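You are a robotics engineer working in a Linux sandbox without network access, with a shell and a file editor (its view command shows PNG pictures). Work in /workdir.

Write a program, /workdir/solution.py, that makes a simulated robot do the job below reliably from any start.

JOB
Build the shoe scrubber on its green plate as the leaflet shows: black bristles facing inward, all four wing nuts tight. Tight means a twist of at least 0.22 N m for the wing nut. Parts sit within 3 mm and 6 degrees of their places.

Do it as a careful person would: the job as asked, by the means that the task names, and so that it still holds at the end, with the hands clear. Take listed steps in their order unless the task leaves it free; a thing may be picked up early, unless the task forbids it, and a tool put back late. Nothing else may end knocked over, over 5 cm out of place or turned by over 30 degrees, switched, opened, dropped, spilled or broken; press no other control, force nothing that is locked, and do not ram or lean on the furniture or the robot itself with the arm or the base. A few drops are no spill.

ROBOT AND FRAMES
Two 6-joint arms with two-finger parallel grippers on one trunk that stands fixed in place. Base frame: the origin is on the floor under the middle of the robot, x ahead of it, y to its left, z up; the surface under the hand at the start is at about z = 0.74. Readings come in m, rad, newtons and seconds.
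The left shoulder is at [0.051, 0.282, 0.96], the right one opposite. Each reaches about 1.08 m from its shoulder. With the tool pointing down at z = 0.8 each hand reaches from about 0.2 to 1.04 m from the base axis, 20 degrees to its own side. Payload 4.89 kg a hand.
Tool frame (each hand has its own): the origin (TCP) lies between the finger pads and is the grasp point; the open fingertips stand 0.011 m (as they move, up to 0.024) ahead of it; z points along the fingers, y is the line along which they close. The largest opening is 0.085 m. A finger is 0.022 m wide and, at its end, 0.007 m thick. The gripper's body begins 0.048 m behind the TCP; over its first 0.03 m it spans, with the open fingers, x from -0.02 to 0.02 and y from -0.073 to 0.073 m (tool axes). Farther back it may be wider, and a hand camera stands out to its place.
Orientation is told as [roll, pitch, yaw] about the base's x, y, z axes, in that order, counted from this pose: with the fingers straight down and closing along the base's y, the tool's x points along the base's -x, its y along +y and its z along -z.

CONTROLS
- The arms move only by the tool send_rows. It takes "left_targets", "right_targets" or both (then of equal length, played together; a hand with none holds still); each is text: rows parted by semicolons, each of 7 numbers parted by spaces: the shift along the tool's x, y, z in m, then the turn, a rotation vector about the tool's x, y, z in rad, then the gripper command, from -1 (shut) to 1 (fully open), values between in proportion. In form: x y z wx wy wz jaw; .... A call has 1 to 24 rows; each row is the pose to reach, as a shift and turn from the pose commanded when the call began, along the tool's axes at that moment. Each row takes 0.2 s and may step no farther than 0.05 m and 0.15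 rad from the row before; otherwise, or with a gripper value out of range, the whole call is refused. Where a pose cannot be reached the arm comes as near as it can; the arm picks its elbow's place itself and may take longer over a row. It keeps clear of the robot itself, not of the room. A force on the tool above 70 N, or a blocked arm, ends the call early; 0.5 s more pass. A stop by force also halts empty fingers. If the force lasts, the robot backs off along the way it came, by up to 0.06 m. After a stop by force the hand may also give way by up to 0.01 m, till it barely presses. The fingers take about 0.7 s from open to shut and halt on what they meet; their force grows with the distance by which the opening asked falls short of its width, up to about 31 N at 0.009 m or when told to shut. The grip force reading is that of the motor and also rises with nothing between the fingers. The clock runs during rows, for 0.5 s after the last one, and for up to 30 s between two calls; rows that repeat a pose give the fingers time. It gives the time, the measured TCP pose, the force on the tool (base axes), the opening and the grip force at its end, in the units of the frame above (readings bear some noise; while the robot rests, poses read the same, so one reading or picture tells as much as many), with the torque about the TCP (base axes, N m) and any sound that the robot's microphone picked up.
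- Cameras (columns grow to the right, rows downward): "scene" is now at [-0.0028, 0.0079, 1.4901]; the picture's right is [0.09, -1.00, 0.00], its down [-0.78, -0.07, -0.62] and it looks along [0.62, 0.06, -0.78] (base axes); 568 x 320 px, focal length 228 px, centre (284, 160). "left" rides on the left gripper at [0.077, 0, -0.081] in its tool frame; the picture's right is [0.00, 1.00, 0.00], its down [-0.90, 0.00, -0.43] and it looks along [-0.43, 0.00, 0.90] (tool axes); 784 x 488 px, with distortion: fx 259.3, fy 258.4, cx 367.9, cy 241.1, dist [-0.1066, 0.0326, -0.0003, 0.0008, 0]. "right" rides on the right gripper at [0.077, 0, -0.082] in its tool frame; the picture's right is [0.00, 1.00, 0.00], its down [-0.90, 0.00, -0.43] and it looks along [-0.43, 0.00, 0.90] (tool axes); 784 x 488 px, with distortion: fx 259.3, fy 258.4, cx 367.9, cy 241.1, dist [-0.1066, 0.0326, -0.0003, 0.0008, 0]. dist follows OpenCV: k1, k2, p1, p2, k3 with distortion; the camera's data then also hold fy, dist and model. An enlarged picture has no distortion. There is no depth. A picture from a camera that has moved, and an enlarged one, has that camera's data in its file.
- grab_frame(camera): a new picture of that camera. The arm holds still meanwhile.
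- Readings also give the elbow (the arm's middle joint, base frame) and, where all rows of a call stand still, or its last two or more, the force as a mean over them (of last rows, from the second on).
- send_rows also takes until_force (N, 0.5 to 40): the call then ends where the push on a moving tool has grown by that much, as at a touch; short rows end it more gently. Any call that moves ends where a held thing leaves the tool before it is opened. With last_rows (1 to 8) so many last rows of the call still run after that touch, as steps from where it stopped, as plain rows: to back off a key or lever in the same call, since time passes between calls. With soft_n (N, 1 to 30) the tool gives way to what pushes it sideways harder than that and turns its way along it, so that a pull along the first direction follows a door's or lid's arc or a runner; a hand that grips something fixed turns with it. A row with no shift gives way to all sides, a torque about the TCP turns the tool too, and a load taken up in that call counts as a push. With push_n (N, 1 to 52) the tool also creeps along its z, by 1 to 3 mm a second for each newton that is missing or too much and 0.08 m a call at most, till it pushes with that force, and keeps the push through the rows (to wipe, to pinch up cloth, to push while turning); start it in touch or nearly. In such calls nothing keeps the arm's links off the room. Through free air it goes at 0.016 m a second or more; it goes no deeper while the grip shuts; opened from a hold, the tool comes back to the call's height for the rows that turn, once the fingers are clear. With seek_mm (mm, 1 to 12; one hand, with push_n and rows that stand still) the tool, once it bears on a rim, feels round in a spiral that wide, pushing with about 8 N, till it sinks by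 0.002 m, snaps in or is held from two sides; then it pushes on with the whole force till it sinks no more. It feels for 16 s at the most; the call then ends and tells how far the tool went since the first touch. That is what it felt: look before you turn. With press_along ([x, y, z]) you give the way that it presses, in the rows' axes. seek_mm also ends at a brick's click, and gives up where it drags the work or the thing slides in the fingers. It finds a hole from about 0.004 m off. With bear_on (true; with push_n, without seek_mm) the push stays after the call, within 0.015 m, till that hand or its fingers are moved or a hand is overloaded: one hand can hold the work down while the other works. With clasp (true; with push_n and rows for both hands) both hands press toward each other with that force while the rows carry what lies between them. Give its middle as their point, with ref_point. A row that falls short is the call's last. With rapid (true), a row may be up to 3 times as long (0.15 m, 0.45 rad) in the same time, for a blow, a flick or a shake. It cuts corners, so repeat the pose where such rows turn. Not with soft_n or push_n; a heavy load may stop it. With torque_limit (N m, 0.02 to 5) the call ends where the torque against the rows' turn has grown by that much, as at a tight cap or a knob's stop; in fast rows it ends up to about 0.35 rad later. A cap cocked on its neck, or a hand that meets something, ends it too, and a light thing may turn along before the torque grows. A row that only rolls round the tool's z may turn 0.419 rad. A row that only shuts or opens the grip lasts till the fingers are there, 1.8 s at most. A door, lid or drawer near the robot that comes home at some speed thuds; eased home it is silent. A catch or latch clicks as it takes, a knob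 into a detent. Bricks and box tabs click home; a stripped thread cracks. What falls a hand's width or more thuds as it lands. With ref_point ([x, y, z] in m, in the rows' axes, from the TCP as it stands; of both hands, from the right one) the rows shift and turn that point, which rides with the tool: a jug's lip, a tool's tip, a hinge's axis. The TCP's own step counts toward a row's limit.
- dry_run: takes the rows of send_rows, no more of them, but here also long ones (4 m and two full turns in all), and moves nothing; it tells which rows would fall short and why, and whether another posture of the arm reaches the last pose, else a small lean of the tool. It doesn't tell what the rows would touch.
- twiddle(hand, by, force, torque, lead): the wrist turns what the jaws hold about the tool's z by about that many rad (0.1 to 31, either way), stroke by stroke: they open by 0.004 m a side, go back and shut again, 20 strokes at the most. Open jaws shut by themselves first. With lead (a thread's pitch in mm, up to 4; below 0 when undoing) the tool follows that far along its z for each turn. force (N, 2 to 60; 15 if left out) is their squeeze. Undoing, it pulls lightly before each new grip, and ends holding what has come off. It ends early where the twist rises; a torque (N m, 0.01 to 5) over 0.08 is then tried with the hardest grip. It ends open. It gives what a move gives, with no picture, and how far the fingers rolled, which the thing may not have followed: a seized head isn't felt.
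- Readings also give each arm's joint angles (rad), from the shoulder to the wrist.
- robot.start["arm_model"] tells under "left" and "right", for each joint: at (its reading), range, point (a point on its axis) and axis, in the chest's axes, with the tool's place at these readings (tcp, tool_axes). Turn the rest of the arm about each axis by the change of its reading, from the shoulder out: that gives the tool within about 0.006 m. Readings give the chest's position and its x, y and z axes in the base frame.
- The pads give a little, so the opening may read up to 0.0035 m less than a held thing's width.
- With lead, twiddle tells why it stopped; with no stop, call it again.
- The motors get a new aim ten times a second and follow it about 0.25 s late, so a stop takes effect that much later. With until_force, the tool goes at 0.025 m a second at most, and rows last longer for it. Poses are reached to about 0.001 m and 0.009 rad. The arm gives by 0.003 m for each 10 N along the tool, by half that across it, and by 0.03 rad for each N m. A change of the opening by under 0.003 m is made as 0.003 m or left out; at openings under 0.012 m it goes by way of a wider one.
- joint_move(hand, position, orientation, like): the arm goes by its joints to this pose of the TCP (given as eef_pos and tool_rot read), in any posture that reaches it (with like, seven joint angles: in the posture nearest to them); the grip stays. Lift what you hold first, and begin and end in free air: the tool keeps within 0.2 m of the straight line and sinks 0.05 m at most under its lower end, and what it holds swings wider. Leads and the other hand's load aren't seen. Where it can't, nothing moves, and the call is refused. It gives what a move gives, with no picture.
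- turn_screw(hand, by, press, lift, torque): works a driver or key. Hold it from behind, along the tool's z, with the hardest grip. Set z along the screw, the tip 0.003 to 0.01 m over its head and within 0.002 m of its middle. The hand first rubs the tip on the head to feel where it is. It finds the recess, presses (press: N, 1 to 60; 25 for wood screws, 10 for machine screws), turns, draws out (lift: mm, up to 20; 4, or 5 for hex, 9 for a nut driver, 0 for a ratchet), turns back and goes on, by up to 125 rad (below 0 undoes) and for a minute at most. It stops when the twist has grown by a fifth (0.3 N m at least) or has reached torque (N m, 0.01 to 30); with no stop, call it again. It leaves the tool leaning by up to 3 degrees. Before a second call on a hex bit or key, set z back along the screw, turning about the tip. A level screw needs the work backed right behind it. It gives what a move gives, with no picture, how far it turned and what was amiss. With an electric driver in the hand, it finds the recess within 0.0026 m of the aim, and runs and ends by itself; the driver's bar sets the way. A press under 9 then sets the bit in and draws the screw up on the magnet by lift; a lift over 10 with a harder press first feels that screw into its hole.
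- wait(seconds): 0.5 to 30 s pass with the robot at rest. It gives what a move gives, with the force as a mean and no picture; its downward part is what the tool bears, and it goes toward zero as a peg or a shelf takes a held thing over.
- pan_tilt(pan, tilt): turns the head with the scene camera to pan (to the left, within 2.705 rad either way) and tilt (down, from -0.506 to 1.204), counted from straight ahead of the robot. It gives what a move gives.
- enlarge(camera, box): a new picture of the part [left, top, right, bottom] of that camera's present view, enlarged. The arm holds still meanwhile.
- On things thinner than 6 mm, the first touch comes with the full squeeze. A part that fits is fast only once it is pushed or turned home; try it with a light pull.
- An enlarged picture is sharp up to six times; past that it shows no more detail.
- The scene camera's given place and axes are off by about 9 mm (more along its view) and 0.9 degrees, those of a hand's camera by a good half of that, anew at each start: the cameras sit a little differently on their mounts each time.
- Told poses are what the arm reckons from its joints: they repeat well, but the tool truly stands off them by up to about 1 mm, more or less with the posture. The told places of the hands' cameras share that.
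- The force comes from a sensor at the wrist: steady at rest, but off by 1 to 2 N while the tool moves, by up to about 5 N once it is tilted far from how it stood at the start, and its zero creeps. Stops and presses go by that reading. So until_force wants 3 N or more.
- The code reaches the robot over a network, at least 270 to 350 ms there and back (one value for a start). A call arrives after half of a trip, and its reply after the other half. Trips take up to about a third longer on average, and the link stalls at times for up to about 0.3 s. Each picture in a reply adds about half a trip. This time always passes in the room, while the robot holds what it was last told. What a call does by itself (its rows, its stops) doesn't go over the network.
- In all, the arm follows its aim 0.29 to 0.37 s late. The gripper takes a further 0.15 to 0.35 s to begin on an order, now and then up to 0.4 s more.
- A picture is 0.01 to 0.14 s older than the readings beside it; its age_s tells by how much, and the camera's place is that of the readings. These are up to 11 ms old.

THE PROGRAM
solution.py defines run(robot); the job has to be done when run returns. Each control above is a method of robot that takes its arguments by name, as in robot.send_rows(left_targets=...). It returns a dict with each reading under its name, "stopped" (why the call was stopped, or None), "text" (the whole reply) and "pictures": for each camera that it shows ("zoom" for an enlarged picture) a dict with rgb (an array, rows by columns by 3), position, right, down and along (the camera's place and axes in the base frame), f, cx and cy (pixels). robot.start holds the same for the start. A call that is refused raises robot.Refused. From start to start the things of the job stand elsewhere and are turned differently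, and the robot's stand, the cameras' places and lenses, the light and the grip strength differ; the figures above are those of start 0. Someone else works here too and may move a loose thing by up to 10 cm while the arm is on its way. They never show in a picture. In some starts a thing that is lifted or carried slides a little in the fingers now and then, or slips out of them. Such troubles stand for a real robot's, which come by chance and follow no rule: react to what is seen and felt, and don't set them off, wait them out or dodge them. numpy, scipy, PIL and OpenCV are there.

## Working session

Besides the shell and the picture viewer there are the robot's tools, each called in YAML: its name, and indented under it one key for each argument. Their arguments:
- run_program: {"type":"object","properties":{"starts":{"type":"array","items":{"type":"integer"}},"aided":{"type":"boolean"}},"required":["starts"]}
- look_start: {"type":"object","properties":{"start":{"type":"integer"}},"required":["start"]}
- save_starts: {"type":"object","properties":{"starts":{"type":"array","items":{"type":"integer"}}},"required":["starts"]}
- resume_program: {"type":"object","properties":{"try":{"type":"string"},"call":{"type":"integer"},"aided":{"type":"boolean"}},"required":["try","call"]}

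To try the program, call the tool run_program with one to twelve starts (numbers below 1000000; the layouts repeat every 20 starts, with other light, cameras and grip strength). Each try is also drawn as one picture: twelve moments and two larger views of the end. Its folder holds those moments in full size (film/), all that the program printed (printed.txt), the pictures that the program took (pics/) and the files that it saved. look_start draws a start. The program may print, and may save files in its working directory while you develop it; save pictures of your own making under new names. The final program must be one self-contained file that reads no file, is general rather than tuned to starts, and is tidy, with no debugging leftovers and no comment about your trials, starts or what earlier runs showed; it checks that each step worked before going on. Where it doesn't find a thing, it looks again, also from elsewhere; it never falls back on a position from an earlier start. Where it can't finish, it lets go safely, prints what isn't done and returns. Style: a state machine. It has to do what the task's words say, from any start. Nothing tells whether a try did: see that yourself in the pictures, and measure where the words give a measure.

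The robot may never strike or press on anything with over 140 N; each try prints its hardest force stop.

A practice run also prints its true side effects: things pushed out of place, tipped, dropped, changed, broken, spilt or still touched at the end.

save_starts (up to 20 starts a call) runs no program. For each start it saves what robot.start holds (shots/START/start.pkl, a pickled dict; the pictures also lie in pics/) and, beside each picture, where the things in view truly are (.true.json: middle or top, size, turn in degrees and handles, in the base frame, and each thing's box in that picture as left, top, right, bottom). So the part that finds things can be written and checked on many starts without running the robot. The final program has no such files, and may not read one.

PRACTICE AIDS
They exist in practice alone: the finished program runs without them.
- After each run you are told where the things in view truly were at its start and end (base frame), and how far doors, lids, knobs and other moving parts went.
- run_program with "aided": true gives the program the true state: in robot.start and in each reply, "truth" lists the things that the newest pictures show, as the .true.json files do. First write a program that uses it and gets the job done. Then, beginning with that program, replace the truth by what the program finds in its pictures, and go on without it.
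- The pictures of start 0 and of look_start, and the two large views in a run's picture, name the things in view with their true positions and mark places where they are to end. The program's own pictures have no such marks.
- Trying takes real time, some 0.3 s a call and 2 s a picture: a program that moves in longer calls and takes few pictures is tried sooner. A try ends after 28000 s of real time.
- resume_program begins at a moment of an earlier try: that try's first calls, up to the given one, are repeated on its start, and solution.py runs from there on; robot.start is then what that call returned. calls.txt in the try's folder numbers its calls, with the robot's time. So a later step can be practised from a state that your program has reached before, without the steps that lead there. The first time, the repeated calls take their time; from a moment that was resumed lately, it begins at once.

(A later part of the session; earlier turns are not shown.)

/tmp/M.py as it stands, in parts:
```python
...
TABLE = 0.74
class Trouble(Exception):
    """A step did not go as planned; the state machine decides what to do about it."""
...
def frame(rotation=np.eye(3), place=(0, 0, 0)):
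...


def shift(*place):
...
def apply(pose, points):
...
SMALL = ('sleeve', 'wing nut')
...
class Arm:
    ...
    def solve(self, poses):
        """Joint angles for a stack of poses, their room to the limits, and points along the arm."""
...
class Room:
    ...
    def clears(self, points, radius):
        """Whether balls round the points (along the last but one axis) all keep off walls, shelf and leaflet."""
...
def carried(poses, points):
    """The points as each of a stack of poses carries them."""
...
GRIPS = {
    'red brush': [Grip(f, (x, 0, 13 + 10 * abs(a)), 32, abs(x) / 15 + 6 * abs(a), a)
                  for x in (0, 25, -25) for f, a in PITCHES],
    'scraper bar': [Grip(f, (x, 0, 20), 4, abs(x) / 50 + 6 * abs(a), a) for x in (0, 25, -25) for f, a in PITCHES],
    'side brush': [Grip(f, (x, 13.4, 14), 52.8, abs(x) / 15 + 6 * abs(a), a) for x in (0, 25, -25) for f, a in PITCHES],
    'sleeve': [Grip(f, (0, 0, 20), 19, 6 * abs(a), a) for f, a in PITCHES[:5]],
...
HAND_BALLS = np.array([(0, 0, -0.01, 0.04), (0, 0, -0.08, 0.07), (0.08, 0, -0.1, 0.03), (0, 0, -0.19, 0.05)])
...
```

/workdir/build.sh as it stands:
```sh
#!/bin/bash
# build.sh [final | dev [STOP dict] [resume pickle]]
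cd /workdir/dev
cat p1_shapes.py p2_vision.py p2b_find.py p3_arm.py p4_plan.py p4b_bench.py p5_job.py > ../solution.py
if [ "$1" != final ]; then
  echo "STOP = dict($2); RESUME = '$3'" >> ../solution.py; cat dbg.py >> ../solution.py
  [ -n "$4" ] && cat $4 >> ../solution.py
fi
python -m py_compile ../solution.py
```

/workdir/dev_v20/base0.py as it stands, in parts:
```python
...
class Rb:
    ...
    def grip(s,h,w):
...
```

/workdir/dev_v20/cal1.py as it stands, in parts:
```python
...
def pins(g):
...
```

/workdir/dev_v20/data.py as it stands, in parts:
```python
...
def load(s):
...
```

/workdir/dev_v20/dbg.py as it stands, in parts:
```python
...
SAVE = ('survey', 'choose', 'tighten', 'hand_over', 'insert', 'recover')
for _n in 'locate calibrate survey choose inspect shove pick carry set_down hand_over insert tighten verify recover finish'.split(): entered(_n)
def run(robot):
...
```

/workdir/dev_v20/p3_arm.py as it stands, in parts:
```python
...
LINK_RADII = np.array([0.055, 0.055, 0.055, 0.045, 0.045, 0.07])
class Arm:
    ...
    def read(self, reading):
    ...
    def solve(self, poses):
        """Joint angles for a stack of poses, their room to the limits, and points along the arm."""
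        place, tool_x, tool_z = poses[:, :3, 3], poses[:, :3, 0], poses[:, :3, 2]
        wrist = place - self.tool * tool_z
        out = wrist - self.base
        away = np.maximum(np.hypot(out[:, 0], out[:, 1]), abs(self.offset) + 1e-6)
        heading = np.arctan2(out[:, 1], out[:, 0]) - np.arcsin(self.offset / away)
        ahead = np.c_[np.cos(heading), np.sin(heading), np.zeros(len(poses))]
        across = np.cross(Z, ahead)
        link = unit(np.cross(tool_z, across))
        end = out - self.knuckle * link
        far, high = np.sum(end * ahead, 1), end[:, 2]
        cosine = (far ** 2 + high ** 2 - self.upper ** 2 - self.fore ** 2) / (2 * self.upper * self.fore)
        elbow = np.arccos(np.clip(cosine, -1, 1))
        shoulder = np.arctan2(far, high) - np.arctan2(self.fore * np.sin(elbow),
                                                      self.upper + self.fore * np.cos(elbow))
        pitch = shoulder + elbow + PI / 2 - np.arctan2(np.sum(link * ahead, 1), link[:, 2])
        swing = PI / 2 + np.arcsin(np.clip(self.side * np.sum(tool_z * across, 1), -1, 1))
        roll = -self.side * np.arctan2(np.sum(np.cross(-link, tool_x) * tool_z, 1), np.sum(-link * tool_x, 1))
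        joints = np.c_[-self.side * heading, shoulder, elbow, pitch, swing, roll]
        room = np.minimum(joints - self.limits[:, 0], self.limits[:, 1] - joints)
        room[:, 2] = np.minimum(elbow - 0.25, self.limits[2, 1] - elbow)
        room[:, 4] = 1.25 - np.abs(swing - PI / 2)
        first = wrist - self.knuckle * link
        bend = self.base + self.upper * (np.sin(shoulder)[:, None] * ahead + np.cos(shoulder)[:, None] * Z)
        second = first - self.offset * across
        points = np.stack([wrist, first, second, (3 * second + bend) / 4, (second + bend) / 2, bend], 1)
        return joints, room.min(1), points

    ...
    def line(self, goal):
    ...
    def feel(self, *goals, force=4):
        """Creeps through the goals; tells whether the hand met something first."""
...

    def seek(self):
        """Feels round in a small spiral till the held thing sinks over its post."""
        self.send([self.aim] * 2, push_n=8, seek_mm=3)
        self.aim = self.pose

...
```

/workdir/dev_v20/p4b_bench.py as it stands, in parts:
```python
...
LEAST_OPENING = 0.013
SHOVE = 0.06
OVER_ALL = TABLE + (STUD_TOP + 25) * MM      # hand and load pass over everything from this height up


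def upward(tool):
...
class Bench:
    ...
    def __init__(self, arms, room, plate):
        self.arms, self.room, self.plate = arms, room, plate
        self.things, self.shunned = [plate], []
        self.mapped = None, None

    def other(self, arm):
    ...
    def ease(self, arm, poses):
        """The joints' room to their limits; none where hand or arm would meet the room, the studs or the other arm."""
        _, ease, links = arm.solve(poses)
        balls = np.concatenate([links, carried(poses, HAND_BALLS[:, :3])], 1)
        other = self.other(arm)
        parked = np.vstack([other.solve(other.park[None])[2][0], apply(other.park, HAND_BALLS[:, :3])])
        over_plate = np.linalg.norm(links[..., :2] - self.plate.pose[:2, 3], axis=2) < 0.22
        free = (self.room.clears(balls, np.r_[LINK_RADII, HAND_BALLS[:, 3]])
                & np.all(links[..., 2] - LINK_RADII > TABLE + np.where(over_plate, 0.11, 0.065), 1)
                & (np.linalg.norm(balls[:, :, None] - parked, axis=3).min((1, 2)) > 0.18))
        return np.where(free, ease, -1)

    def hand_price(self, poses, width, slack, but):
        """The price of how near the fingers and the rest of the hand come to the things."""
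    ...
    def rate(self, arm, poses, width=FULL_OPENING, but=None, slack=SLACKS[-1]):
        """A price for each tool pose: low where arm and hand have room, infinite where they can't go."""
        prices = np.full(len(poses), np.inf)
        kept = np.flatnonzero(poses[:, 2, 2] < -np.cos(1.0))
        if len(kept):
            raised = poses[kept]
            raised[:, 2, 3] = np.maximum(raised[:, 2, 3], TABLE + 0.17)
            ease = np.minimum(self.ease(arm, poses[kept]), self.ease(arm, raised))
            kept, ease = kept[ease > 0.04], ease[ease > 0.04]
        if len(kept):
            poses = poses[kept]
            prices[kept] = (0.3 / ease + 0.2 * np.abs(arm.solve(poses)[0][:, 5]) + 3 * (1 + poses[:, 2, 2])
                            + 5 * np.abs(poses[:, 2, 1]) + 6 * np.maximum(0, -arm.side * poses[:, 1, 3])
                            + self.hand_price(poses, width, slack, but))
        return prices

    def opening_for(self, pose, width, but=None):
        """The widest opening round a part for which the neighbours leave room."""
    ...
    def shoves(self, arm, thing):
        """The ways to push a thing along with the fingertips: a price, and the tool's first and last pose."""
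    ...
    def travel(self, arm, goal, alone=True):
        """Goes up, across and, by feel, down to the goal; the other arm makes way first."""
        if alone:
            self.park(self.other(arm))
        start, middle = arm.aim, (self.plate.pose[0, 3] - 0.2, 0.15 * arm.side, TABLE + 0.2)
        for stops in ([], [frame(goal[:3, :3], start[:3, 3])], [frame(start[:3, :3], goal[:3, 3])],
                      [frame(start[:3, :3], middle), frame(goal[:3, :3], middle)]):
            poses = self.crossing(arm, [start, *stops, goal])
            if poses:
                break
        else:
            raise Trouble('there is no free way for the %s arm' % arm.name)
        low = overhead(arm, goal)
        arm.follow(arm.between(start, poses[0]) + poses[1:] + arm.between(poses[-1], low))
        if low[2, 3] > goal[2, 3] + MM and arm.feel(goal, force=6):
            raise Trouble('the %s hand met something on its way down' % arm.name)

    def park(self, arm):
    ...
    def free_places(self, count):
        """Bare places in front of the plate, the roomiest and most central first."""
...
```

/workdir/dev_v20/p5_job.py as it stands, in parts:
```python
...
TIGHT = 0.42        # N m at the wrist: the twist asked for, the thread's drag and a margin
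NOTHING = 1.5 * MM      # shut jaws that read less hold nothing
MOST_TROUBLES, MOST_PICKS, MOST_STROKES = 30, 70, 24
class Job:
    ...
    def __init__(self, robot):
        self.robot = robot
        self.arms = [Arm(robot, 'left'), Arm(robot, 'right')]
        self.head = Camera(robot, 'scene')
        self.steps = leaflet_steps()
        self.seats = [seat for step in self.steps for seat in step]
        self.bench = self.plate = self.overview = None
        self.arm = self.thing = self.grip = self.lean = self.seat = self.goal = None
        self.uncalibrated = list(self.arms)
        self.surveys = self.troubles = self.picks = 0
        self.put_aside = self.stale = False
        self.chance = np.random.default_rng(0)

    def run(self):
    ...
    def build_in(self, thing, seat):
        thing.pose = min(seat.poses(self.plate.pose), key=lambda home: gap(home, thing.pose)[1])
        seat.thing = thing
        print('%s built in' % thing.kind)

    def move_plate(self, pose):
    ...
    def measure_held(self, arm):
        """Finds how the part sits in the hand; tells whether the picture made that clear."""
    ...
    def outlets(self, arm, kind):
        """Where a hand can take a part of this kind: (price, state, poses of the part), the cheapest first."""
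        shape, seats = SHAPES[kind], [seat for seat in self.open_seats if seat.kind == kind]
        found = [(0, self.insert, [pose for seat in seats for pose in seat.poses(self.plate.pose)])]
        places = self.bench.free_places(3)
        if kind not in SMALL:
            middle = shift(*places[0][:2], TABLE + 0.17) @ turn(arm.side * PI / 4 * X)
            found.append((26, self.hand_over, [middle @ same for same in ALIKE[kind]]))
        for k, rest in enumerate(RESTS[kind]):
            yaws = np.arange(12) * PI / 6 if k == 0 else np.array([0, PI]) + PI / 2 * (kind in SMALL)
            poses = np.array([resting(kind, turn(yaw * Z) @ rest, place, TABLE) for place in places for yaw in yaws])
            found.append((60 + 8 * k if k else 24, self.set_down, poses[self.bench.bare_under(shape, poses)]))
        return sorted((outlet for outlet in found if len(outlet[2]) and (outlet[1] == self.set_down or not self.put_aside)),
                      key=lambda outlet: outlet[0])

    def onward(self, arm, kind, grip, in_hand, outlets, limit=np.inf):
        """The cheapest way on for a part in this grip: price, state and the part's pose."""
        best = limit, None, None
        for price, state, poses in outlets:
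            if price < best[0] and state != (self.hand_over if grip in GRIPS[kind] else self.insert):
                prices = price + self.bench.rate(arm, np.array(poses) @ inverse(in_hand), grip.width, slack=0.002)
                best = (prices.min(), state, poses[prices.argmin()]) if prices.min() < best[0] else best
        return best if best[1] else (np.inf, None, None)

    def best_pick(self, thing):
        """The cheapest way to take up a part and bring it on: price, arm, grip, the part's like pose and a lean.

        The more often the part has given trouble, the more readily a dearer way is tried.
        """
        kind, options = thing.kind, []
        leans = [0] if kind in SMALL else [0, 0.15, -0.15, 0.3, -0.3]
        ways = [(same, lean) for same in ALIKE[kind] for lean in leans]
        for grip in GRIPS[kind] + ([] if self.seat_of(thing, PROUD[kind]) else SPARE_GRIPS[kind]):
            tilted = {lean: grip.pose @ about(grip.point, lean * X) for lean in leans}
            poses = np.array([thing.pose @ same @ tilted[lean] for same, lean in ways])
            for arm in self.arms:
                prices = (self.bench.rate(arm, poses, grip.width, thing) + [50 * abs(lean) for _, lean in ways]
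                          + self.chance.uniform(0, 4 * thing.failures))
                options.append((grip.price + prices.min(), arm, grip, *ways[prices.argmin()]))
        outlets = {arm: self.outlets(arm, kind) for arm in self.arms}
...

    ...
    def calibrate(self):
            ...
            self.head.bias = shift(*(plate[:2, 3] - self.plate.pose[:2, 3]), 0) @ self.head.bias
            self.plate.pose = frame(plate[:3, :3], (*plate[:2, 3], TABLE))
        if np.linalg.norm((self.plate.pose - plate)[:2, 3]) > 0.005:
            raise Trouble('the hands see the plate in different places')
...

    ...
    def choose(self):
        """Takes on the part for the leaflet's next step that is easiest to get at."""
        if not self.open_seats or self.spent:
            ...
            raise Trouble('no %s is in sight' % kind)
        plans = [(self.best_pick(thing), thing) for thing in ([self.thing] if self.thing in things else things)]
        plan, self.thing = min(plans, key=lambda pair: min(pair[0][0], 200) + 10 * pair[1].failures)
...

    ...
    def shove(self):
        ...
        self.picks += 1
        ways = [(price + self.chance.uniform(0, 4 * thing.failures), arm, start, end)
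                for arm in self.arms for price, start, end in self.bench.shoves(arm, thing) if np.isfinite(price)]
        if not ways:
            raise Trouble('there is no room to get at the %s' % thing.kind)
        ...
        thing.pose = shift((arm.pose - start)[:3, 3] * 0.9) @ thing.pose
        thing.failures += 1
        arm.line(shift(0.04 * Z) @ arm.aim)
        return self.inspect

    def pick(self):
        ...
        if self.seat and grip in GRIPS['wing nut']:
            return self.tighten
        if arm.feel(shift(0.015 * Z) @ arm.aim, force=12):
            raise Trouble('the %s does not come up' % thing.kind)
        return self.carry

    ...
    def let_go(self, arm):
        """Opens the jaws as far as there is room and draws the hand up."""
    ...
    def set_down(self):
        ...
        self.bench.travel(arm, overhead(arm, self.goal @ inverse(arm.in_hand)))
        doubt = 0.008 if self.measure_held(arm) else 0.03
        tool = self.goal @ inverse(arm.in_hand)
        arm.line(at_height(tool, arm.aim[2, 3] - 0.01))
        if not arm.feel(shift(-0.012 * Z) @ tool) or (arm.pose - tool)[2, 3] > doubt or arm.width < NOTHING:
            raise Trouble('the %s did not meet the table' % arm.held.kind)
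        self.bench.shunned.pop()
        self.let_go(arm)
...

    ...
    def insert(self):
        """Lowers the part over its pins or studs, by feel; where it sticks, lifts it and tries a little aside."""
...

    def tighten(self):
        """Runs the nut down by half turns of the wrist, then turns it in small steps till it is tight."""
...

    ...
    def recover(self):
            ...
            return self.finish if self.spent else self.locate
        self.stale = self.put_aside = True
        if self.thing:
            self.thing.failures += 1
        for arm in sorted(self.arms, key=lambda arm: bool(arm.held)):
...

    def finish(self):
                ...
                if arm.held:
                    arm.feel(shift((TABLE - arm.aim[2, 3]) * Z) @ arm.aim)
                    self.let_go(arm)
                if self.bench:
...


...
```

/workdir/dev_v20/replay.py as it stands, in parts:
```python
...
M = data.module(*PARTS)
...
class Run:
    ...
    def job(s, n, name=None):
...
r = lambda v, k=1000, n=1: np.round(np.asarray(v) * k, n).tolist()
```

```bash
cd /workdir/dev; python t19.py; cat > t25.py <<'E'
from replay import *
D = pickle.load(open('/workdir/runs/021_start18/dry.pkl', 'rb'))
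R = Run('020_start38'); job = R.job(597, 'choose'); arm = job.arms[1]
P = np.array([p[-1] for p, t in D] + [arm.park]); T = [t for p, t in D] + ['park']
j, room, links = arm.solve(P)
balls = np.concatenate([links, M.carried(P, M.HAND_BALLS[:, :3])], 1); rad = np.r_[M.LINK_RADII, M.HAND_BALLS[:, 3]]
hand = [0, 6, 7, 8, 9]
near = (np.linalg.norm((balls[:, hand] - arm.base)[..., :2], axis=2) - rad[hand]).min(1)
front = (balls[:, hand, 0] - rad[hand]).min(1)
for k in range(len(P)):
    if ('short' in T[k] and j[k, 2] < 2.75 and 'other arm' not in T[k]) or T[k] == 'park': print(r(P[k, :3, 3], 1000, 0), r(links[k, 0], 1000, 0), r(j[k], 1, 2), r(near[k]), r(front[k]), T[k][28:110])
E
python t25.py; grep -n "short" -B6 ../runs/020_start38/log.txt | sed -n 1,30p | cut -c1-220
```

```text
n 900 bad 73
2.75 0.14 0.08 missed 13 lost 55
2.75 0.14 0.1 missed 13 lost 58
2.75 0.14 0.12 missed 11 lost 71
2.75 0.14 0.14 missed 10 lost 88
2.75 0.16 0.08 missed 10 lost 69
2.75 0.16 0.1 missed 10 lost 72
2.75 0.16 0.12 missed 8 lost 85
2.75 0.16 0.14 missed 7 lost 101
2.75 0.18 0.08 missed 10 lost 85
2.75 0.18 0.1 missed 10 lost 88
2.75 0.18 0.12 missed 8 lost 100
2.75 0.18 0.14 missed 7 lost 116
2.75 0.2 0.08 missed 10 lost 115
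2.75 0.2 0.1 missed 10 lost 118
2.75 0.2 0.12 missed 8 lost 130
2.75 0.2 0.14 missed 7 lost 145
[374.0, 121.0, 853.0] [212.0, 237.0, 991.0] [1.14, 0.71, 1.61, 2.04, 2.51, 0.72] 541.3 157.4  row 6 (row 6: the arm would meet the other arm; short by 0.024 m and 0.087 rad; no clear posture reac
[201.0, -55.0, 796.0] [241.0, -59.0, 1035.0] [0.77, 0.18, 2.41, 2.48, 1.45, 2.91] 325.3 144.4  row 6 (row 6: the arm would meet the robot's body; short by 0.013 m and 0.07 rad; no clear posture re
[363.0, 160.0, 772.0] [263.0, 327.0, 915.0] [1.13, 0.99, 1.16, 1.5, 2.3, 1.67] 618.1 207.7  row 6 (row 6: the arm would meet the other arm; short by 0.017 m and 0.052 rad; no clear posture reac
[201.0, 146.0, 780.0] [304.0, 176.0, 997.0] [0.97, 0.63, 1.7, 1.97, 1.28, -0.78] 506.1 165.2  row 6 (row 6: the arm would meet the robot's body; short by 0.019 m and 0.07 rad; no clear posture re
[222.0, 181.0, 770.0] [264.0, 4.0, 930.0] [0.83, 0.78, 2.19, 3.53, 0.91, 2.42] 415.7 166.2  row 6 (row 6: the arm would meet the robot's body; short by 0.012 m and 0.035 rad; no clear posture r
[211.0, 178.0, 874.0] [209.0, 190.0, 1116.0] [1.12, 0.46, 1.71, 2.13, 1.6, -2.2] 550.2 140.5  row 6 (row 6: the arm would meet the other arm; short by 0.005 m and 0.035 rad; no clear posture reac
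[348.0, 98.0, 762.0] [179.0, 181.0, 913.0] [1.16, 0.79, 1.83, 2.57, 2.47, -0.63] 500.3 123.6  row 6 (row 6: the arm would meet the other arm; short by 0.005 m and 0.017 rad; no clear posture reac
[203.0, 163.0, 803.0] [245.0, -7.0, 971.0] [0.85, 0.64, 2.26, 3.44, 0.94, 2.27] 397.7 146.7  row 6 (row 6: the arm would meet the robot's body; short by 0.019 m and 0.052 rad; no clear posture r
[212.0, -410.0, 908.0] [291.0, -503.0, 1117.0] [-0.92, -0.62, 2.55, 1.4, 1.6, -1.36] 101.3 144.3  row 6 (row 6: the arm would meet the robot's body; short by 0.049 m and 0.122 rad
[222.0, -480.0, 972.0] [227.0, -478.0, 1214.0] [-1.2, -1.07, 2.51, 1.44, 1.59, -2.79] 104.1 153.8  row 6 (row 6: the arm would meet the robot's body; short by 0.068 m and 0.279 rad
[235.0, -336.0, 970.0] [298.0, -422.0, 1187.0] [-0.6, -0.73, 2.42, 1.26, 1.43, -1.62] 126.2 185.6  row 6 (row 6: the arm would meet the robot's body; short by 0.021 m and 0.087 rad
[281.0, -464.0, 884.0] [181.0, -550.0, 1087.0] [-1.68, -1.02, 2.72, 1.26, 1.19, 1.77] 122.5 125.6  row 6 (row 6: the arm would meet the robot's body; short by 0.049 m and 0.489 rad
[213.0, 26.0, 778.0] [121.0, 70.0, 998.0] [1.17, 0.45, 2.18, 2.61, 2.01, 0.27] 376.6 66.0  row 6 (row 6: the arm would meet the robot's body; short by 0.03 m and 0.07 rad; 
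[201.0, -55.0, 796.0] [241.0, -59.0, 1035.0] [0.77, 0.18, 2.41, 2.48, 1.45, 2.91] 325.3 144.4  row 6 (row 6: the arm would meet the robot's body; short by 0.013 m and 0.07 rad;
[252.0, -263.0, 941.0] [281.0, -381.0, 1151.0] [-0.47, -0.78, 2.55, 1.41, 1.18, -1.68] 143.6 191.4  row 6 (row 6: the arm would meet the robot's body; short by 0.003 m and 0.017 rad
[209.0, -383.0, 899.0] [256.0, -367.0, 1135.0] [-0.45, -0.89, 2.66, 1.62, 1.72, 1.87] 99.8 154.6  row 6 (row 6: the arm would meet the robot's body; short by 0.038 m and 0.244 rad
[297.0, -374.0, 975.0] [202.0, -403.0, 1196.0] [-1.1, -1.36, 2.57, 1.28, 1.16, 0.05] 88.1 147.3  row 6 (row 6: the arm would meet the robot's body; short by 0.037 m and 0.175 rad
[210.0, -134.0, 793.0] [71.0, -66.0, 979.0] [1.15, 0.32, 2.58, 2.87, 2.26, 2.46] 255.5 15.6  row 6 (row 6: the arm would meet the robot's body; short by 0.024 m and 0.105 rad
[262.0, -291.0, 902.0] [246.0, -343.0, 1137.0] [-0.34, -0.9, 2.69, 1.78, 1.34, 1.06] 145.5 186.2  row 6 (row 6: the arm would meet the robot's body; short by 0.007 m and 0.035 rad
[212.0, -3.0, 763.0] [133.0, -112.0, 964.0] [0.9, 0.66, 2.63, 3.88, 1.55, -0.03] 261.0 77.9  row 6 (row 6: the arm would meet the robot's body; short by 0.026 m and 0.07 rad;
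[284.0, -479.0, 914.0] [199.0, -543.0, 1132.0] [-1.53, -1.01, 2.65, 1.38, 1.2, 1.46] 130.5 144.3  row 6 (row 6: the arm would meet the robot's body; short by 0.057 m and 0.489 rad
[230.0, -431.0, 897.0] [248.0, -430.0, 1139.0] [-0.85, -1.0, 2.69, 1.64, 1.63, -2.89] 106.1 166.0  row 6 (row 6: the arm would meet the robot's body; short by 0.025 m and 0.14 rad;
[220.0, -484.0, 939.0] [241.0, -624.0, 1136.0] [-1.36, -0.52, 2.44, 1.3, 1.53, -2.73] 129.9 157.0  row 6 (row 6: the arm would meet the robot's body; short by 0.072 m and 0.349 rad
[293.0, -431.0, 972.0] [122.0, -536.0, 1108.0] [-2.65, -1.38, 2.56, 0.2, 1.62, 0.62] 76.3 67.1  row 6 (row 6: the arm would meet the robot's body; short by 0.05 m and 0.576 rad;
[201.0, 146.0, 780.0] [304.0, 176.0, 997.0] [0.97, 0.63, 1.7, 1.97, 1.28, -0.78] 506.1 165.2  row 6 (row 6: the arm would meet the robot's body; short by 0.019 m and 0.07 rad;
[203.0, -506.0, 922.0] [234.0, -587.0, 1148.0] [-1.35, -0.69, 2.53, 1.47, 1.62, -1.43] 118.1 106.5  row 6 (row 6: the arm would meet the robot's body; short by 0.065 m and 0.087 rad
[222.0, 181.0, 770.0] [264.0, 4.0, 930.0] [0.83, 0.78, 2.19, 3.53, 0.91, 2.42] 415.7 166.2  row 6 (row 6: the arm would meet the robot's body; short by 0.012 m and 0.035 rad
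[242.0, -532.0, 956.0] [122.0, -502.0, 1164.0] [-2.49, -1.5, 2.51, 0.65, 1.16, 1.06] 47.7 66.8  row 5, 6 (row 5: the arm would meet the robot's body; short by 0.044 m and 0.384 
[216.0, -442.0, 910.0] [196.0, -504.0, 1143.0] [-1.55, -1.2, 2.63, 1.17, 1.48, 2.44] 85.4 139.7  row 6 (row 6: the arm would meet the robot's body; short by 0.06 m and 0.628 rad;
[286.0, -309.0, 957.0] [193.0, -348.0, 1177.0] [-0.59, -1.31, 2.67, 1.61, 1.22, -2.69] 96.1 137.8  row 6 (row 6: the arm would meet the robot's body; short by 0.006 m and 0.052 rad
[221.0, -336.0, 926.0] [280.0, -483.0, 1110.0] [-0.91, -0.67, 2.55, 1.19, 1.39, -1.27] 79.4 139.6  row 6 (row 6: the arm would meet the robot's body; short by 0.031 m and 0.105 rad
[218.0, -486.0, 931.0] [217.0, -509.0, 1172.0] [-1.35, -1.06, 2.6, 1.44, 1.55, -0.99] 65.1 112.9  row 6 (row 6: the arm would meet the robot's body; short by 0.039 m and 0.035 rad
[341.0, -318.0, 933.0] [219.0, -475.0, 1071.0] [-1.25, -1.04, 2.72, 1.0, 0.82, -1.64] 113.2 164.2  row 6 (row 6: the arm would meet the robot's body; short by 0.028 m and 0.227 rad
[226.0, -361.0, 959.0] [207.0, -340.0, 1200.0] [-0.43, -1.15, 2.58, 1.53, 1.62, 2.33] 102.4 149.4  row 6 (row 6: the arm would meet the robot's body; short by 0.015 m and 0.122 rad
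[236.0, -294.0, 910.0] [185.0, -452.0, 1086.0] [-1.81, -1.52, 2.63, 0.36, 1.52, 2.18] 73.6 129.9  row 6 (row 6: the arm would meet the robot's body; short by 0.048 m and 0.663 rad
[229.0, -246.0, 926.0] [157.0, -427.0, 1070.0] [-1.63, -1.48, 2.66, 0.27, 1.32, 1.25] 42.0 102.0  row 6 (row 6: the arm would meet the robot's body; short by 0.051 m and 0.541 rad
[223.0, -226.0, 924.0] [245.0, -344.0, 1135.0] [-0.34, -0.91, 2.63, 1.44, 1.13, 2.47] 145.3 160.7  row 6 (row 6: the arm would meet the robot's body; short by 0.003 m and 0.035 rad
[252.0, -433.0, 976.0] [245.0, -595.0, 1155.0] [-1.31, -0.6, 2.4, 1.09, 1.37, -0.16] 130.5 179.3  row 6 (row 6: the arm would meet the robot's body; short by 0.043 m and 0.192 rad
[265.0, -306.0, 959.0] [177.0, -486.0, 1096.0] [-2.01, -1.37, 2.59, 0.26, 1.56, 1.73] 79.3 122.2  row 6 (row 6: the arm would meet the robot's body; short by 0.037 m and 0.524 rad
[206.0, -449.0, 962.0] [198.0, -466.0, 1204.0] [-1.49, -1.3, 2.51, 1.14, 1.53, 2.25] 77.3 133.3  row 5, 6 (row 5: the arm would meet the robot's body; short by 0.005 m and 0.035 
[229.0, -388.0, 919.0] [220.0, -385.0, 1161.0] [-0.75, -1.2, 2.66, 1.49, 1.55, 0.3] 99.1 155.2  row 6 (row 6: the arm would meet the robot's body; short by 0.037 m and 0.105 rad
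[302.0, -370.0, 977.0] [220.0, -546.0, 1122.0] [-1.38, -0.79, 2.52, 0.91, 1.09, -2.06] 120.9 165.4  row 6 (row 6: the arm would meet the robot's body; short by 0.023 m and 0.157 rad
[206.0, -426.0, 940.0] [212.0, -413.0, 1182.0] [-1.03, -1.28, 2.6, 1.35, 1.62, -2.84] 77.7 137.9  row 6 (row 6: the arm would meet the robot's body; short by 0.053 m and 0.244 rad
[310.0, -430.0, 930.0] [234.0, -589.0, 1097.0] [-1.36, -0.59, 2.56, 1.28, 1.11, -1.52] 127.1 173.1  row 6 (row 6: the arm would meet the robot's body; short by 0.016 m and 0.07 rad;
[203.0, 163.0, 803.0] [245.0, -7.0, 971.0] [0.85, 0.64, 2.26, 3.44, 0.94, 2.27] 397.7 146.7  row 6 (row 6: the arm would meet the robot's body; short by 0.019 m and 0.052 rad
[280.0, -410.0, 1100.0] [280.0, -410.0, 1342.0] [-0.61, -0.81, 2.15, 1.34, 1.57, -0.61] 110.2 170.0 
515-  feel from [0.0, -1.0, -23.5, 5.0, 2.0, 1.0] to [0.2, -0.1, -0.8, 5.0, 1.0, -1.0] False [-0.1, -0.5, -0.3]
516-  feel from [-0.1, 0.1, -23.2, 0.0, -3.0, 2.0] to [-0.1, 0.1, -0.3, 0.0, -4.0, 4.0] False [0.1, -1.0, 0.7]
517-  examine wing nut q 0.98 moved 2.7 at [468.0, -401.0, 757.0] tilt 90 err [-0.4, 1.2, -0.3] true tilt 90
518-  plan wing nut [468.0, -401.0, 757.0] price 36.5 right spare tool z [0.68, -0.2, -0.71] lean 0
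519-pick #603 t=1380 cpu=91 mem=337
520-  jaws 85.2 85.1
521:  TROUBLE the arm fell short
--
552-  feel from [-0.4, -0.3, -21.3, -2.0, 2.0, -2.0] to [-0.4, -0.2, 0.6, -2.0, 2.0, -4.0] False [0.0, -0.5, -0.2]
553-  feel from [-0.1, 0.0, -21.2, 11.0, 2.0, -1.0] to [-0.0, -0.1, -0.1, 2.0, -5.0, -1.0] False [-1.1, -1.1, 0.7]
554-  examine wing nut q 0.99 moved 1.4 at [467.0, -401.0, 757.0] tilt 90 err [-0.7, 1.0, 0.2] true tilt 90
555-  plan wing nut [467.0, -401.0, 757.0] price 36.9 right spare tool z [0.68, -0.2, -0.71] lean 0
556-pick #634 t=1446 cpu=98 mem=337
557-  jaws 85.2 85.1
558:  TROUBLE the arm fell short
--
589-  feel from [0.3, -0.2, -22.3, 2.0, -2.0, -4.0] to [0.3, -0.2, 0.2, 2.0, -2.0, -6.0] False [-0.3, -0.8, 0.3]
590-  feel from [0.0, -0.1, -22.2, 0.0, -2.0, 4.0] to [-0.1, -0.3, -0.0, 0.0, -2.0, 4.0] False [-0.7, -1.5, 0.3]
591-  examine wing nut q 0.99 moved 1.6 at [467.0, -401.0, 757.0] tilt 90 err [-0.6, 1.3, 0.2] true tilt 90
592-  plan wing nut [467.0, -401.0, 757.0] price 38.3 right spare tool z [0.68, -0.2, -0.71] lean 0
593-pick #665 t=1512 cpu=104 mem=337
594-  jaws 85.2 85.1
595:  TROUBLE the arm fell short
--
626-  feel from [0.6, -0.3, -21.7, -2.0, 2.0, -4.0] to [0.1, -1.0, 0.1, -2.0, 2.0, -4.0] False [0.0, -0.5, 1.2]
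627-  feel from [-0.4, -0.4, -21.4, -0.0, 5.0, 1.0] to [0.0, 0.2, 0.2, -0.0, 5.0, 1.0] False [0.3, 0.1, 0.4]
628-  examine wing nut q 0.98 moved 2.5 at [468.0, -401.0, 757.0] tilt 90 err [-0.5, 1.2, 0.0] true tilt 90
629-  plan wing nut [468.0, -401.0, 757.0] price 37.7 right spare tool z [0.68, -0.19, -0.71] lean 0
630-pick #696 t=1577 cpu=111 mem=337
631-  jaws 85.2 85.1
```

```bash
cd /workdir/dev; cat > t25.py <<'E'
from replay import *
D = pickle.load(open('/workdir/runs/021_start18/dry.pkl', 'rb'))
R = Run('020_start38'); job = R.job(597, 'choose'); arm = job.arms[1]
P = np.array([p[-1] for p, t in D] + [arm.park]); T = [t for p, t in D] + ['park']
bad = np.array(['short' in t for t in T]); oth = np.array(['other arm' in t for t in T])
j, room, links = arm.solve(P)
balls = np.concatenate([links, M.carried(P, M.HAND_BALLS[:, :3])], 1); rad = np.r_[M.LINK_RADII, M.HAND_BALLS[:, 3]]
hand = [0, 6, 7, 8, 9]
front = (balls[:, hand, 0] - rad[hand]).min(1)
own = (P[:, 1, 3] < -0.1) & ~oth
print(own.sum(), (own & bad).sum())
for dz in (0, 0.05, 0.1, 0.15):
  for dy in (0, 0.05):
    near = (np.linalg.norm(balls[:, hand] - arm.base - (0, dy, dz), axis=2) - rad[hand]).min(1)
    for N in (0.14, 0.16, 0.18, 0.2, 0.22):
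        ok = (j[:, 2] < 2.75) & (near > N) & (front > 0.12)
        print(dz, dy, N, 'missed', (ok & bad & own).sum(), 'lost', (~ok & ~bad & own).sum(), 'park', r(near[-1]))
# against the upper arm
E
python t25.py
```

```text
577 51
0 0 0.14 missed 9 lost 42 park 226.3
0 0 0.16 missed 1 lost 52 park 226.3
0 0 0.18 missed 0 lost 66 park 226.3
0 0 0.2 missed 0 lost 87 park 226.3
0 0 0.22 missed 0 lost 122 park 226.3
0 0.05 0.14 missed 11 lost 45 park 229.1
0 0.05 0.16 missed 3 lost 53 park 229.1
0 0.05 0.18 missed 0 lost 72 park 229.1
0 0.05 0.2 missed 0 lost 99 park 229.1
0 0.05 0.22 missed 0 lost 153 park 229.1
0.05 0 0.14 missed 6 lost 41 park 201.7
0.05 0 0.16 missed 1 lost 55 park 201.7
0.05 0 0.18 missed 0 lost 65 park 201.7
0.05 0 0.2 missed 0 lost 86 park 201.7
0.05 0 0.22 missed 0 lost 118 park 201.7
0.05 0.05 0.14 missed 7 lost 47 park 204.8
0.05 0.05 0.16 missed 3 lost 55 park 204.8
0.05 0.05 0.18 missed 0 lost 71 park 204.8
0.05 0.05 0.2 missed 0 lost 100 park 204.8
0.05 0.05 0.22 missed 0 lost 144 park 204.8
0.1 0 0.14 missed 5 lost 39 park 168.1
0.1 0 0.16 missed 0 lost 53 park 168.1
0.1 0 0.18 missed 0 lost 59 park 168.1
0.1 0 0.2 missed 0 lost 80 park 168.1
0.1 0 0.22 missed 0 lost 106 park 168.1
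0.1 0.05 0.14 missed 9 lost 43 park 171.9
0.1 0.05 0.16 missed 4 lost 54 park 171.9
0.1 0.05 0.18 missed 0 lost 63 park 171.9
0.1 0.05 0.2 missed 0 lost 92 park 171.9
0.1 0.05 0.22 missed 0 lost 135 park 171.9
0.15 0 0.14 missed 7 lost 38 park 136.6
0.15 0 0.16 missed 2 lost 45 park 136.6
0.15 0 0.18 missed 0 lost 59 park 136.6
0.15 0 0.2 missed 0 lost 72 park 136.6
0.15 0 0.22 missed 0 lost 95 park 136.6
0.15 0.05 0.14 missed 9 lost 39 park 141.0
0.15 0.05 0.16 missed 7 lost 49 park 141.0
0.15 0.05 0.18 missed 2 lost 62 park 141.0
0.15 0.05 0.2 missed 0 lost 83 park 141.0
0.15 0.05 0.22 missed 0 lost 114 park 141.0
```

```bash
cd /workdir/dev; python - <<'E'
def sub(path, *pairs):
    s = open(path).read()
    for a, b in pairs:
        assert s.count(a) == 1, (path, a, s.count(a))
        s = s.replace(a, b)
    open(path, 'w').write(s)
sub('p3_arm.py', ("np.minimum(elbow - 0.25, self.limits[2, 1] - elbow)", "np.minimum(elbow - 0.25, 2.76 - elbow)"))
sub('p4b_bench.py',
 ("SHOVE = 0.06\n", "SHOVE = 0.06\nMISHAP_PRICE = 8\nMISHAP_SPREAD = np.c_[np.full((3, 3), 0.42), (0.05, 0.05, np.inf)]      # how far a pose may differ and still count as alike\n"),
 ("        self.things, self.shunned = [plate], []\n        self.mapped = None, None\n",
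  "        self.things, self.shunned, self.mishaps = [plate], [], []\n        self.mapped = self.errand = None, None\n"),
 ('''        """The joints' room to their limits; none where hand or arm would meet the room, the studs or the other arm."""
        _, ease, links = arm.solve(poses)
        balls = np.concatenate([links, carried(poses, HAND_BALLS[:, :3])], 1)
        other = self.other(arm)
        parked = np.vstack([other.solve(other.park[None])[2][0], apply(other.park, HAND_BALLS[:, :3])])
        over_plate = np.linalg.norm(links[..., :2] - self.plate.pose[:2, 3], axis=2) < 0.22
        free = (self.room.clears(balls, np.r_[LINK_RADII, HAND_BALLS[:, 3]])
                & np.all(links[..., 2] - LINK_RADII > TABLE + np.where(over_plate, 0.11, 0.065), 1)
                & (np.linalg.norm(balls[:, :, None] - parked, axis=3).min((1, 2)) > 0.18))
''', '''        """The joints' room to their limits; none where hand or arm would meet the room, the studs or the robot."""
        _, ease, links = arm.solve(poses)
        balls, radii = np.concatenate([carried(poses, HAND_BALLS[:, :3]), links], 1), np.r_[HAND_BALLS[:, 3], LINK_RADII]
        other = self.other(arm)
        parked = np.vstack([other.solve(other.park[None])[2][0], apply(other.park, HAND_BALLS[:, :3]),
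                            other.base, other.base + other.offset * other.side * other.side * Y])
        over_plate = np.linalg.norm(links[..., :2] - self.plate.pose[:2, 3], axis=2) < 0.22
        off_trunk = np.minimum(np.linalg.norm(balls - arm.base, axis=2) - 0.18, balls[..., 0] - 0.14) > radii
        free = (self.room.clears(balls, radii) & np.all(off_trunk[:, :len(HAND_BALLS) + 1], 1)
                & np.all(links[..., 2] - LINK_RADII > TABLE + np.where(over_plate, 0.11, 0.065), 1)
                & (np.linalg.norm(balls[:, :, None] - parked, axis=3).min((1, 2)) > 0.21))
'''.replace("other.offset * other.side * other.side * Y", "other.offset * Y")),
 ('''        """A price for each tool pose: low where arm and hand have room, infinite where they can't go."""
''', '''        """A price for each tool pose: low where arm and hand have room and have had no mishap, infinite if barred."""
'''),
 ('''                            + self.hand_price(poses, width, slack, but))
''', '''                            + self.hand_price(poses, width, slack, but))
            for pose in (pose for unlucky, pose in self.mishaps if unlucky is arm):
                prices[kept] += MISHAP_PRICE * np.exp(-np.sum(((poses - pose)[:, :3] / MISHAP_SPREAD) ** 2, (1, 2)))
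'''),
 ('''            self.park(self.other(arm))
        start, middle''', '''            self.park(self.other(arm))
        self.errand = arm, goal
        start, middle'''),
)
sub('p5_job.py',
 ("        self.chance = np.random.default_rng(0)\n", ""),
 ("NOTHING = 1.5", "MOST_DRAW = 0.04        # how far the plate may be drawn toward the robot\nNOTHING = 1.5"),
 ("        self.bench = self.plate = self.overview = None\n", "        self.bench = self.plate = self.plate_start = self.overview = None\n"),
 ("        seat.thing = thing\n", "        seat.thing, self.bench.mishaps = thing, []\n"),
 ('''        places = self.bench.free_places(3)
        if kind not in SMALL:''', '''        places, detour = self.bench.free_places(3), 24 + MISHAP_PRICE / 2 * len(self.bench.mishaps)
        if kind not in SMALL:'''),
 ("found.append((26, self.hand_over,", "found.append((detour + 2, self.hand_over,"),
 ("found.append((60 + 8 * k if k else 24, self.set_down,", "found.append((detour + (36 + 8 * k if k else 0), self.set_down,"),
 ('''        """The cheapest way to take up a part and bring it on: price, arm, grip, the part's like pose and a lean.

        The more often the part has given trouble, the more readily a dearer way is tried.
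        """
''', '''        """The cheapest way to take up a part and bring it on: price, arm, grip, the part's like pose and a lean."""
'''),
 ('''                prices = (self.bench.rate(arm, poses, grip.width, thing) + [50 * abs(lean) for _, lean in ways]
                          + self.chance.uniform(0, 4 * thing.failures))
''', '''                prices = self.bench.rate(arm, poses, grip.width, thing) + [50 * abs(lean) for _, lean in ways]
'''),
 ('''        return best

    # ------------------------------------------------------------ states: getting''', '''        return best

    def shortfall(self):
        """How far the plate has to be drawn toward the robot for the hands to work all its nuts."""
        tools = np.array([self.plate.pose @ seat.pose @ GRIPS['wing nut'][0].pose for seat in self.steps[-1]])
        way, most = 0, MOST_DRAW - (self.plate_start - self.plate.pose)[0, 3]
        while way + 0.005 < most and np.max([arm.solve(shift(-way, 0, 0.06) @ tools)[0][:, 2]
                                             for arm in self.arms], 0).min() < LEAST_BEND:
            way += 0.005
        return way

    # ------------------------------------------------------------ states: getting'''),
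 ("MOST_DRAW = 0.04 ", "LEAST_BEND = 0.4        # of the elbow, for work at a nut\nMOST_DRAW = 0.04 "),
 ("            self.plate.pose = frame(plate[:3, :3], (*plate[:2, 3], TABLE))\n        if np", "            self.plate.pose = self.plate_start = frame(plate[:3, :3], (*plate[:2, 3], TABLE))\n        if np"),
 ('''        """Takes on the part for the leaflet's next step that is easiest to get at."""''', '''        """Takes on a part for the leaflet's next step: one that lies on the plate, else the easiest to get at."""'''),
 ('''        plans = [(self.best_pick(thing), thing) for''', '''        things = [thing for thing in things if np.linalg.norm((thing.middle - self.plate.middle)[:2]) < 0.135] or things
        plans = [(self.best_pick(thing), thing) for'''),
 ('''        ways = [(price + self.chance.uniform(0, 4 * thing.failures), arm, start, end)
                for arm in self.arms for price, start, end in self.bench.shoves(arm, thing) if np.isfinite(price)]
''', '''        ways = [(price, arm, start, end)
                for arm in self.arms for price, start, end in self.bench.shoves(arm, thing) if np.isfinite(price)]
'''),
 ('''        thing.failures += 1
        arm.line(shift(0.04 * Z) @ arm.aim)
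''', '''        self.bench.mishaps.append((arm, start))      # should it still be stuck, it is pushed another way
        arm.line(shift(0.04 * Z) @ arm.aim)
'''),
 ('''        doubt = 0.008 if self.measure_held(arm) else 0.03
''', '''        doubt = (0.008 if self.measure_held(arm) else 0.03) + 0.003 * arm.held.failures
'''),
 ('''        if not arm.feel(shift(-0.012 * Z) @ tool) or (arm.pose - tool)[2, 3] > doubt or arm.width < NOTHING:
            raise Trouble('the %s did not meet the table' % arm.held.kind)
''', '''        if not arm.touch_down() or (arm.pose - tool)[2, 3] > doubt or arm.width < NOTHING:
            raise Trouble('the %s did not meet the table' % arm.held.kind)
'''),
 ('''                return self.tighten
            if down or arm.width''', '''                return self.tighten
            if down and kind == 'red brush' and self.shortfall():
                return self.draw_near
            if down or arm.width'''),
 ('''    def tighten(self):''', '''    def draw_near(self):
        """Draws the plate into reach by the brush that has just gone onto its pins."""
        arm, start = self.arm, self.arm.pose
        arm.feel(shift(-self.shortfall() * X) @ arm.aim, force=40)
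        self.move_plate(shift((arm.pose - start)[0, 3] * X) @ self.plate.pose)
        self.let_go(arm)
        return self.survey

    def tighten(self):'''),
 ('''        self.stale = self.put_aside = True
''', '''        self.stale = self.put_aside = True
        self.bench.mishaps.append(self.bench.errand)
'''),
 ("                    arm.feel(shift((TABLE - arm.aim[2, 3]) * Z) @ arm.aim)\n", "                    arm.touch_down()\n"),
)
sub('p3_arm.py', ('''    def seek(self):''', '''    def touch_down(self):
        """Creeps down toward the table; tells whether the hand or its load met something."""
        return self.feel(shift((TABLE - self.aim[2, 3]) * Z) @ self.aim)

    def seek(self):'''))
sub('dbg.py', ("hand_over insert tighten verify", "hand_over insert draw_near tighten verify"))
E
python - <<'E'
import sys; sys.path.insert(0, '/workdir/dev')
import os; os.chdir('/workdir/dev')
from replay import *
R = Run('020_start27'); job = R.job(100000, 'choose')
for a in job.arms: print(a.base, a.offset, a.base + a.offset * M.Y)
job.bench.mishaps = []
job.plate_start = job.plate.pose; print(job.shortfall())
D = pickle.load(open('/workdir/runs/021_start18/dry.pkl', 'rb'))
R = Run('020_start38'); job = R.job(597, 'choose'); arm = job.arms[1]; job.bench.mishaps = []
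P = np.array([p[-1] for p, t in D]); bad = np.array(['short' in t for p, t in D])
ok = job.bench.ease(arm, P) > 0
print((ok & bad).sum(), (~ok & ~bad).sum(), [job.bench.ease(a, a.park[None]) for a in job.arms])
for t in job.loose:
    p = job.best_pick(t); print(t.kind, r(t.middle), p[0], p[1].name, r((p[3] @ p[2].pose)[:3, 2], 1, 2))
E
```

```text
[0.06   0.42   0.9602] -0.13397274 [0.06       0.28602726 0.9602    ]
[ 0.06   -0.42    0.9602] 0.13401612 [ 0.06       -0.28598388  0.9602    ]
0.030000000000000002
3 123 [array([0.60887684]), array([0.60860666])]
wing nut [466.4, -403.1, 757.2] 90.0735553299658 right [-0.11, -0.08, -0.99]Traceback (most recent call last):
  File "<stdin>", line 14, in <module>
IndexError: tuple index out of range
```

```bash
cd /workdir/dev; cat > t26.py <<'E'
from replay import *
R = Run('020_start38'); job = R.job(597, 'choose'); job.bench.mishaps = []
for t in job.loose:
    p = job.best_pick(t); print(t.kind, r(t.middle), r(t.pose[:3, 2], 1, 2), p[0], *([p[1].name, r((p[3] @ p[2].pose)[:3, 2], 1, 2)] if len(p) > 1 else []))
    for a in job.arms: print('  shoves', sorted(round(p, 1) for p, _, _ in job.bench.shoves(a, t) if np.isfinite(p))[:4])
E
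python t26.py; cat t15.py | head -40; cat t16.py | head -40
```

```text
wing nut [466.4, -403.1, 757.2] [-0.96, 0.29, -0.0] 90.0735553299658 right [-0.11, -0.08, -0.99]
  shoves []
  shoves []
wing nut [439.6, -293.1, 748.2] [-0.72, 0.36, -0.59] inf
  shoves []
  shoves [np.float64(1.4), np.float64(1.8), np.float64(2.9), np.float64(3.0)]
from replay import *
import glob
for s in (8, 11, 13, 15, 16, 17, 18, 20, 21):
    d = '/workdir/runs/019_start%d/pics/' % s
    for f in sorted(glob.glob(d + '*_scene.png'))[1:]:
        p = json.load(open(f[:-3] + 'json')); p['rgb'] = cv2.imread(f)[..., ::-1]
        class R: start = {'pictures': {'scene': p}}
        cam = M.Camera(R, 'scene'); shot = M.Shot(p, cam)
        patch = M.green_patch(shot, M.TABLE + 0.01); plate = M.shift(*patch[0], M.TABLE)
        cam.learn_table(shot, plate)
        room = M.Room.__new__(M.Room)
        try: room.__init__([shot], plate); e = ''
        except M.Trouble as t: e = 'TROUBLE'
        print(s, f[-13:], r(patch[0], 1000, 0), {k: r(v, 1000, 0) for k, v in vars(room).items()}, e)
        if s in (13, 18):
            m = shot.masks; im = np.uint8(shot.rgb[..., ::-1]); v = im // 2
            v[m['table'] > 0] = (255, 0, 0); v[m['paper'] > 0] = (0, 255, 255)
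            cv2.imwrite('/workdir/pics/r%d_%s.png' % (s, f[-13:-10]), np.hstack([im, v]))
from replay import *
import time
np.set_printoptions(precision=2, suppress=True, linewidth=150)
import sys; sys.path.insert(0, '/workdir/dev_v19')
OLD = [g for k, v in M.SPARE_GRIPS.items() for g in (v if k != 'wing nut' else v[:216])]
for s in (8, 11, 13, 15, 16, 17, 18, 20, 21):
    run = Run('019_start%d' % s); job = run.job(9999)
    for a in job.arms: a.read(a.reading)
    job.put_aside = False
    for t in job.loose:
        t.pose = M.rested(t.kind, t.pose)
        low = t.corners[:, 2].min(); lv = min((0.74, 0.749), key=lambda v: abs(v - low)); t.pose = M.shift(0, 0, lv - low) @ t.pose
        t0 = time.time(); p = job.best_pick(t); t1 = time.time()
        out = 'price %.1f' % p[0]
        if len(p) > 1:
            tool = p[3] @ p[2].pose
            out += ' %s w %.1f z %s y %s point %s' % (p[1].name, p[2].width * 1000, tool[:3, 2], tool[:3, 1], r(p[2].point))
        ways = sorted([(w[0], a.name, w[1], w[2]) for a in job.arms for w in job.bench.shoves(a, t) if np.isfinite(w[0])], key=lambda w: w[0])
        if ways: w = ways[0]; out += ' | shove %d: %.1f %s %s tip %.1f' % (len(ways), w[0], w[1], r((w[3] - w[2])[:2, 3], 1000, 0), 1000 * (w[2][2, 3] - M.fingertip(0.013)))
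        print(s, r(t.middle, 1000, 0), out, 'time %.1f %.1f' % (t1 - t0, time.time() - t1))
```

```bash
cd /workdir; rm -rf dev_v21; mkdir dev_v21; cp dev/p*.py dev/dbg.py dev_v21/; ./build.sh dev "recover=12"
```

```text
(no output)
```

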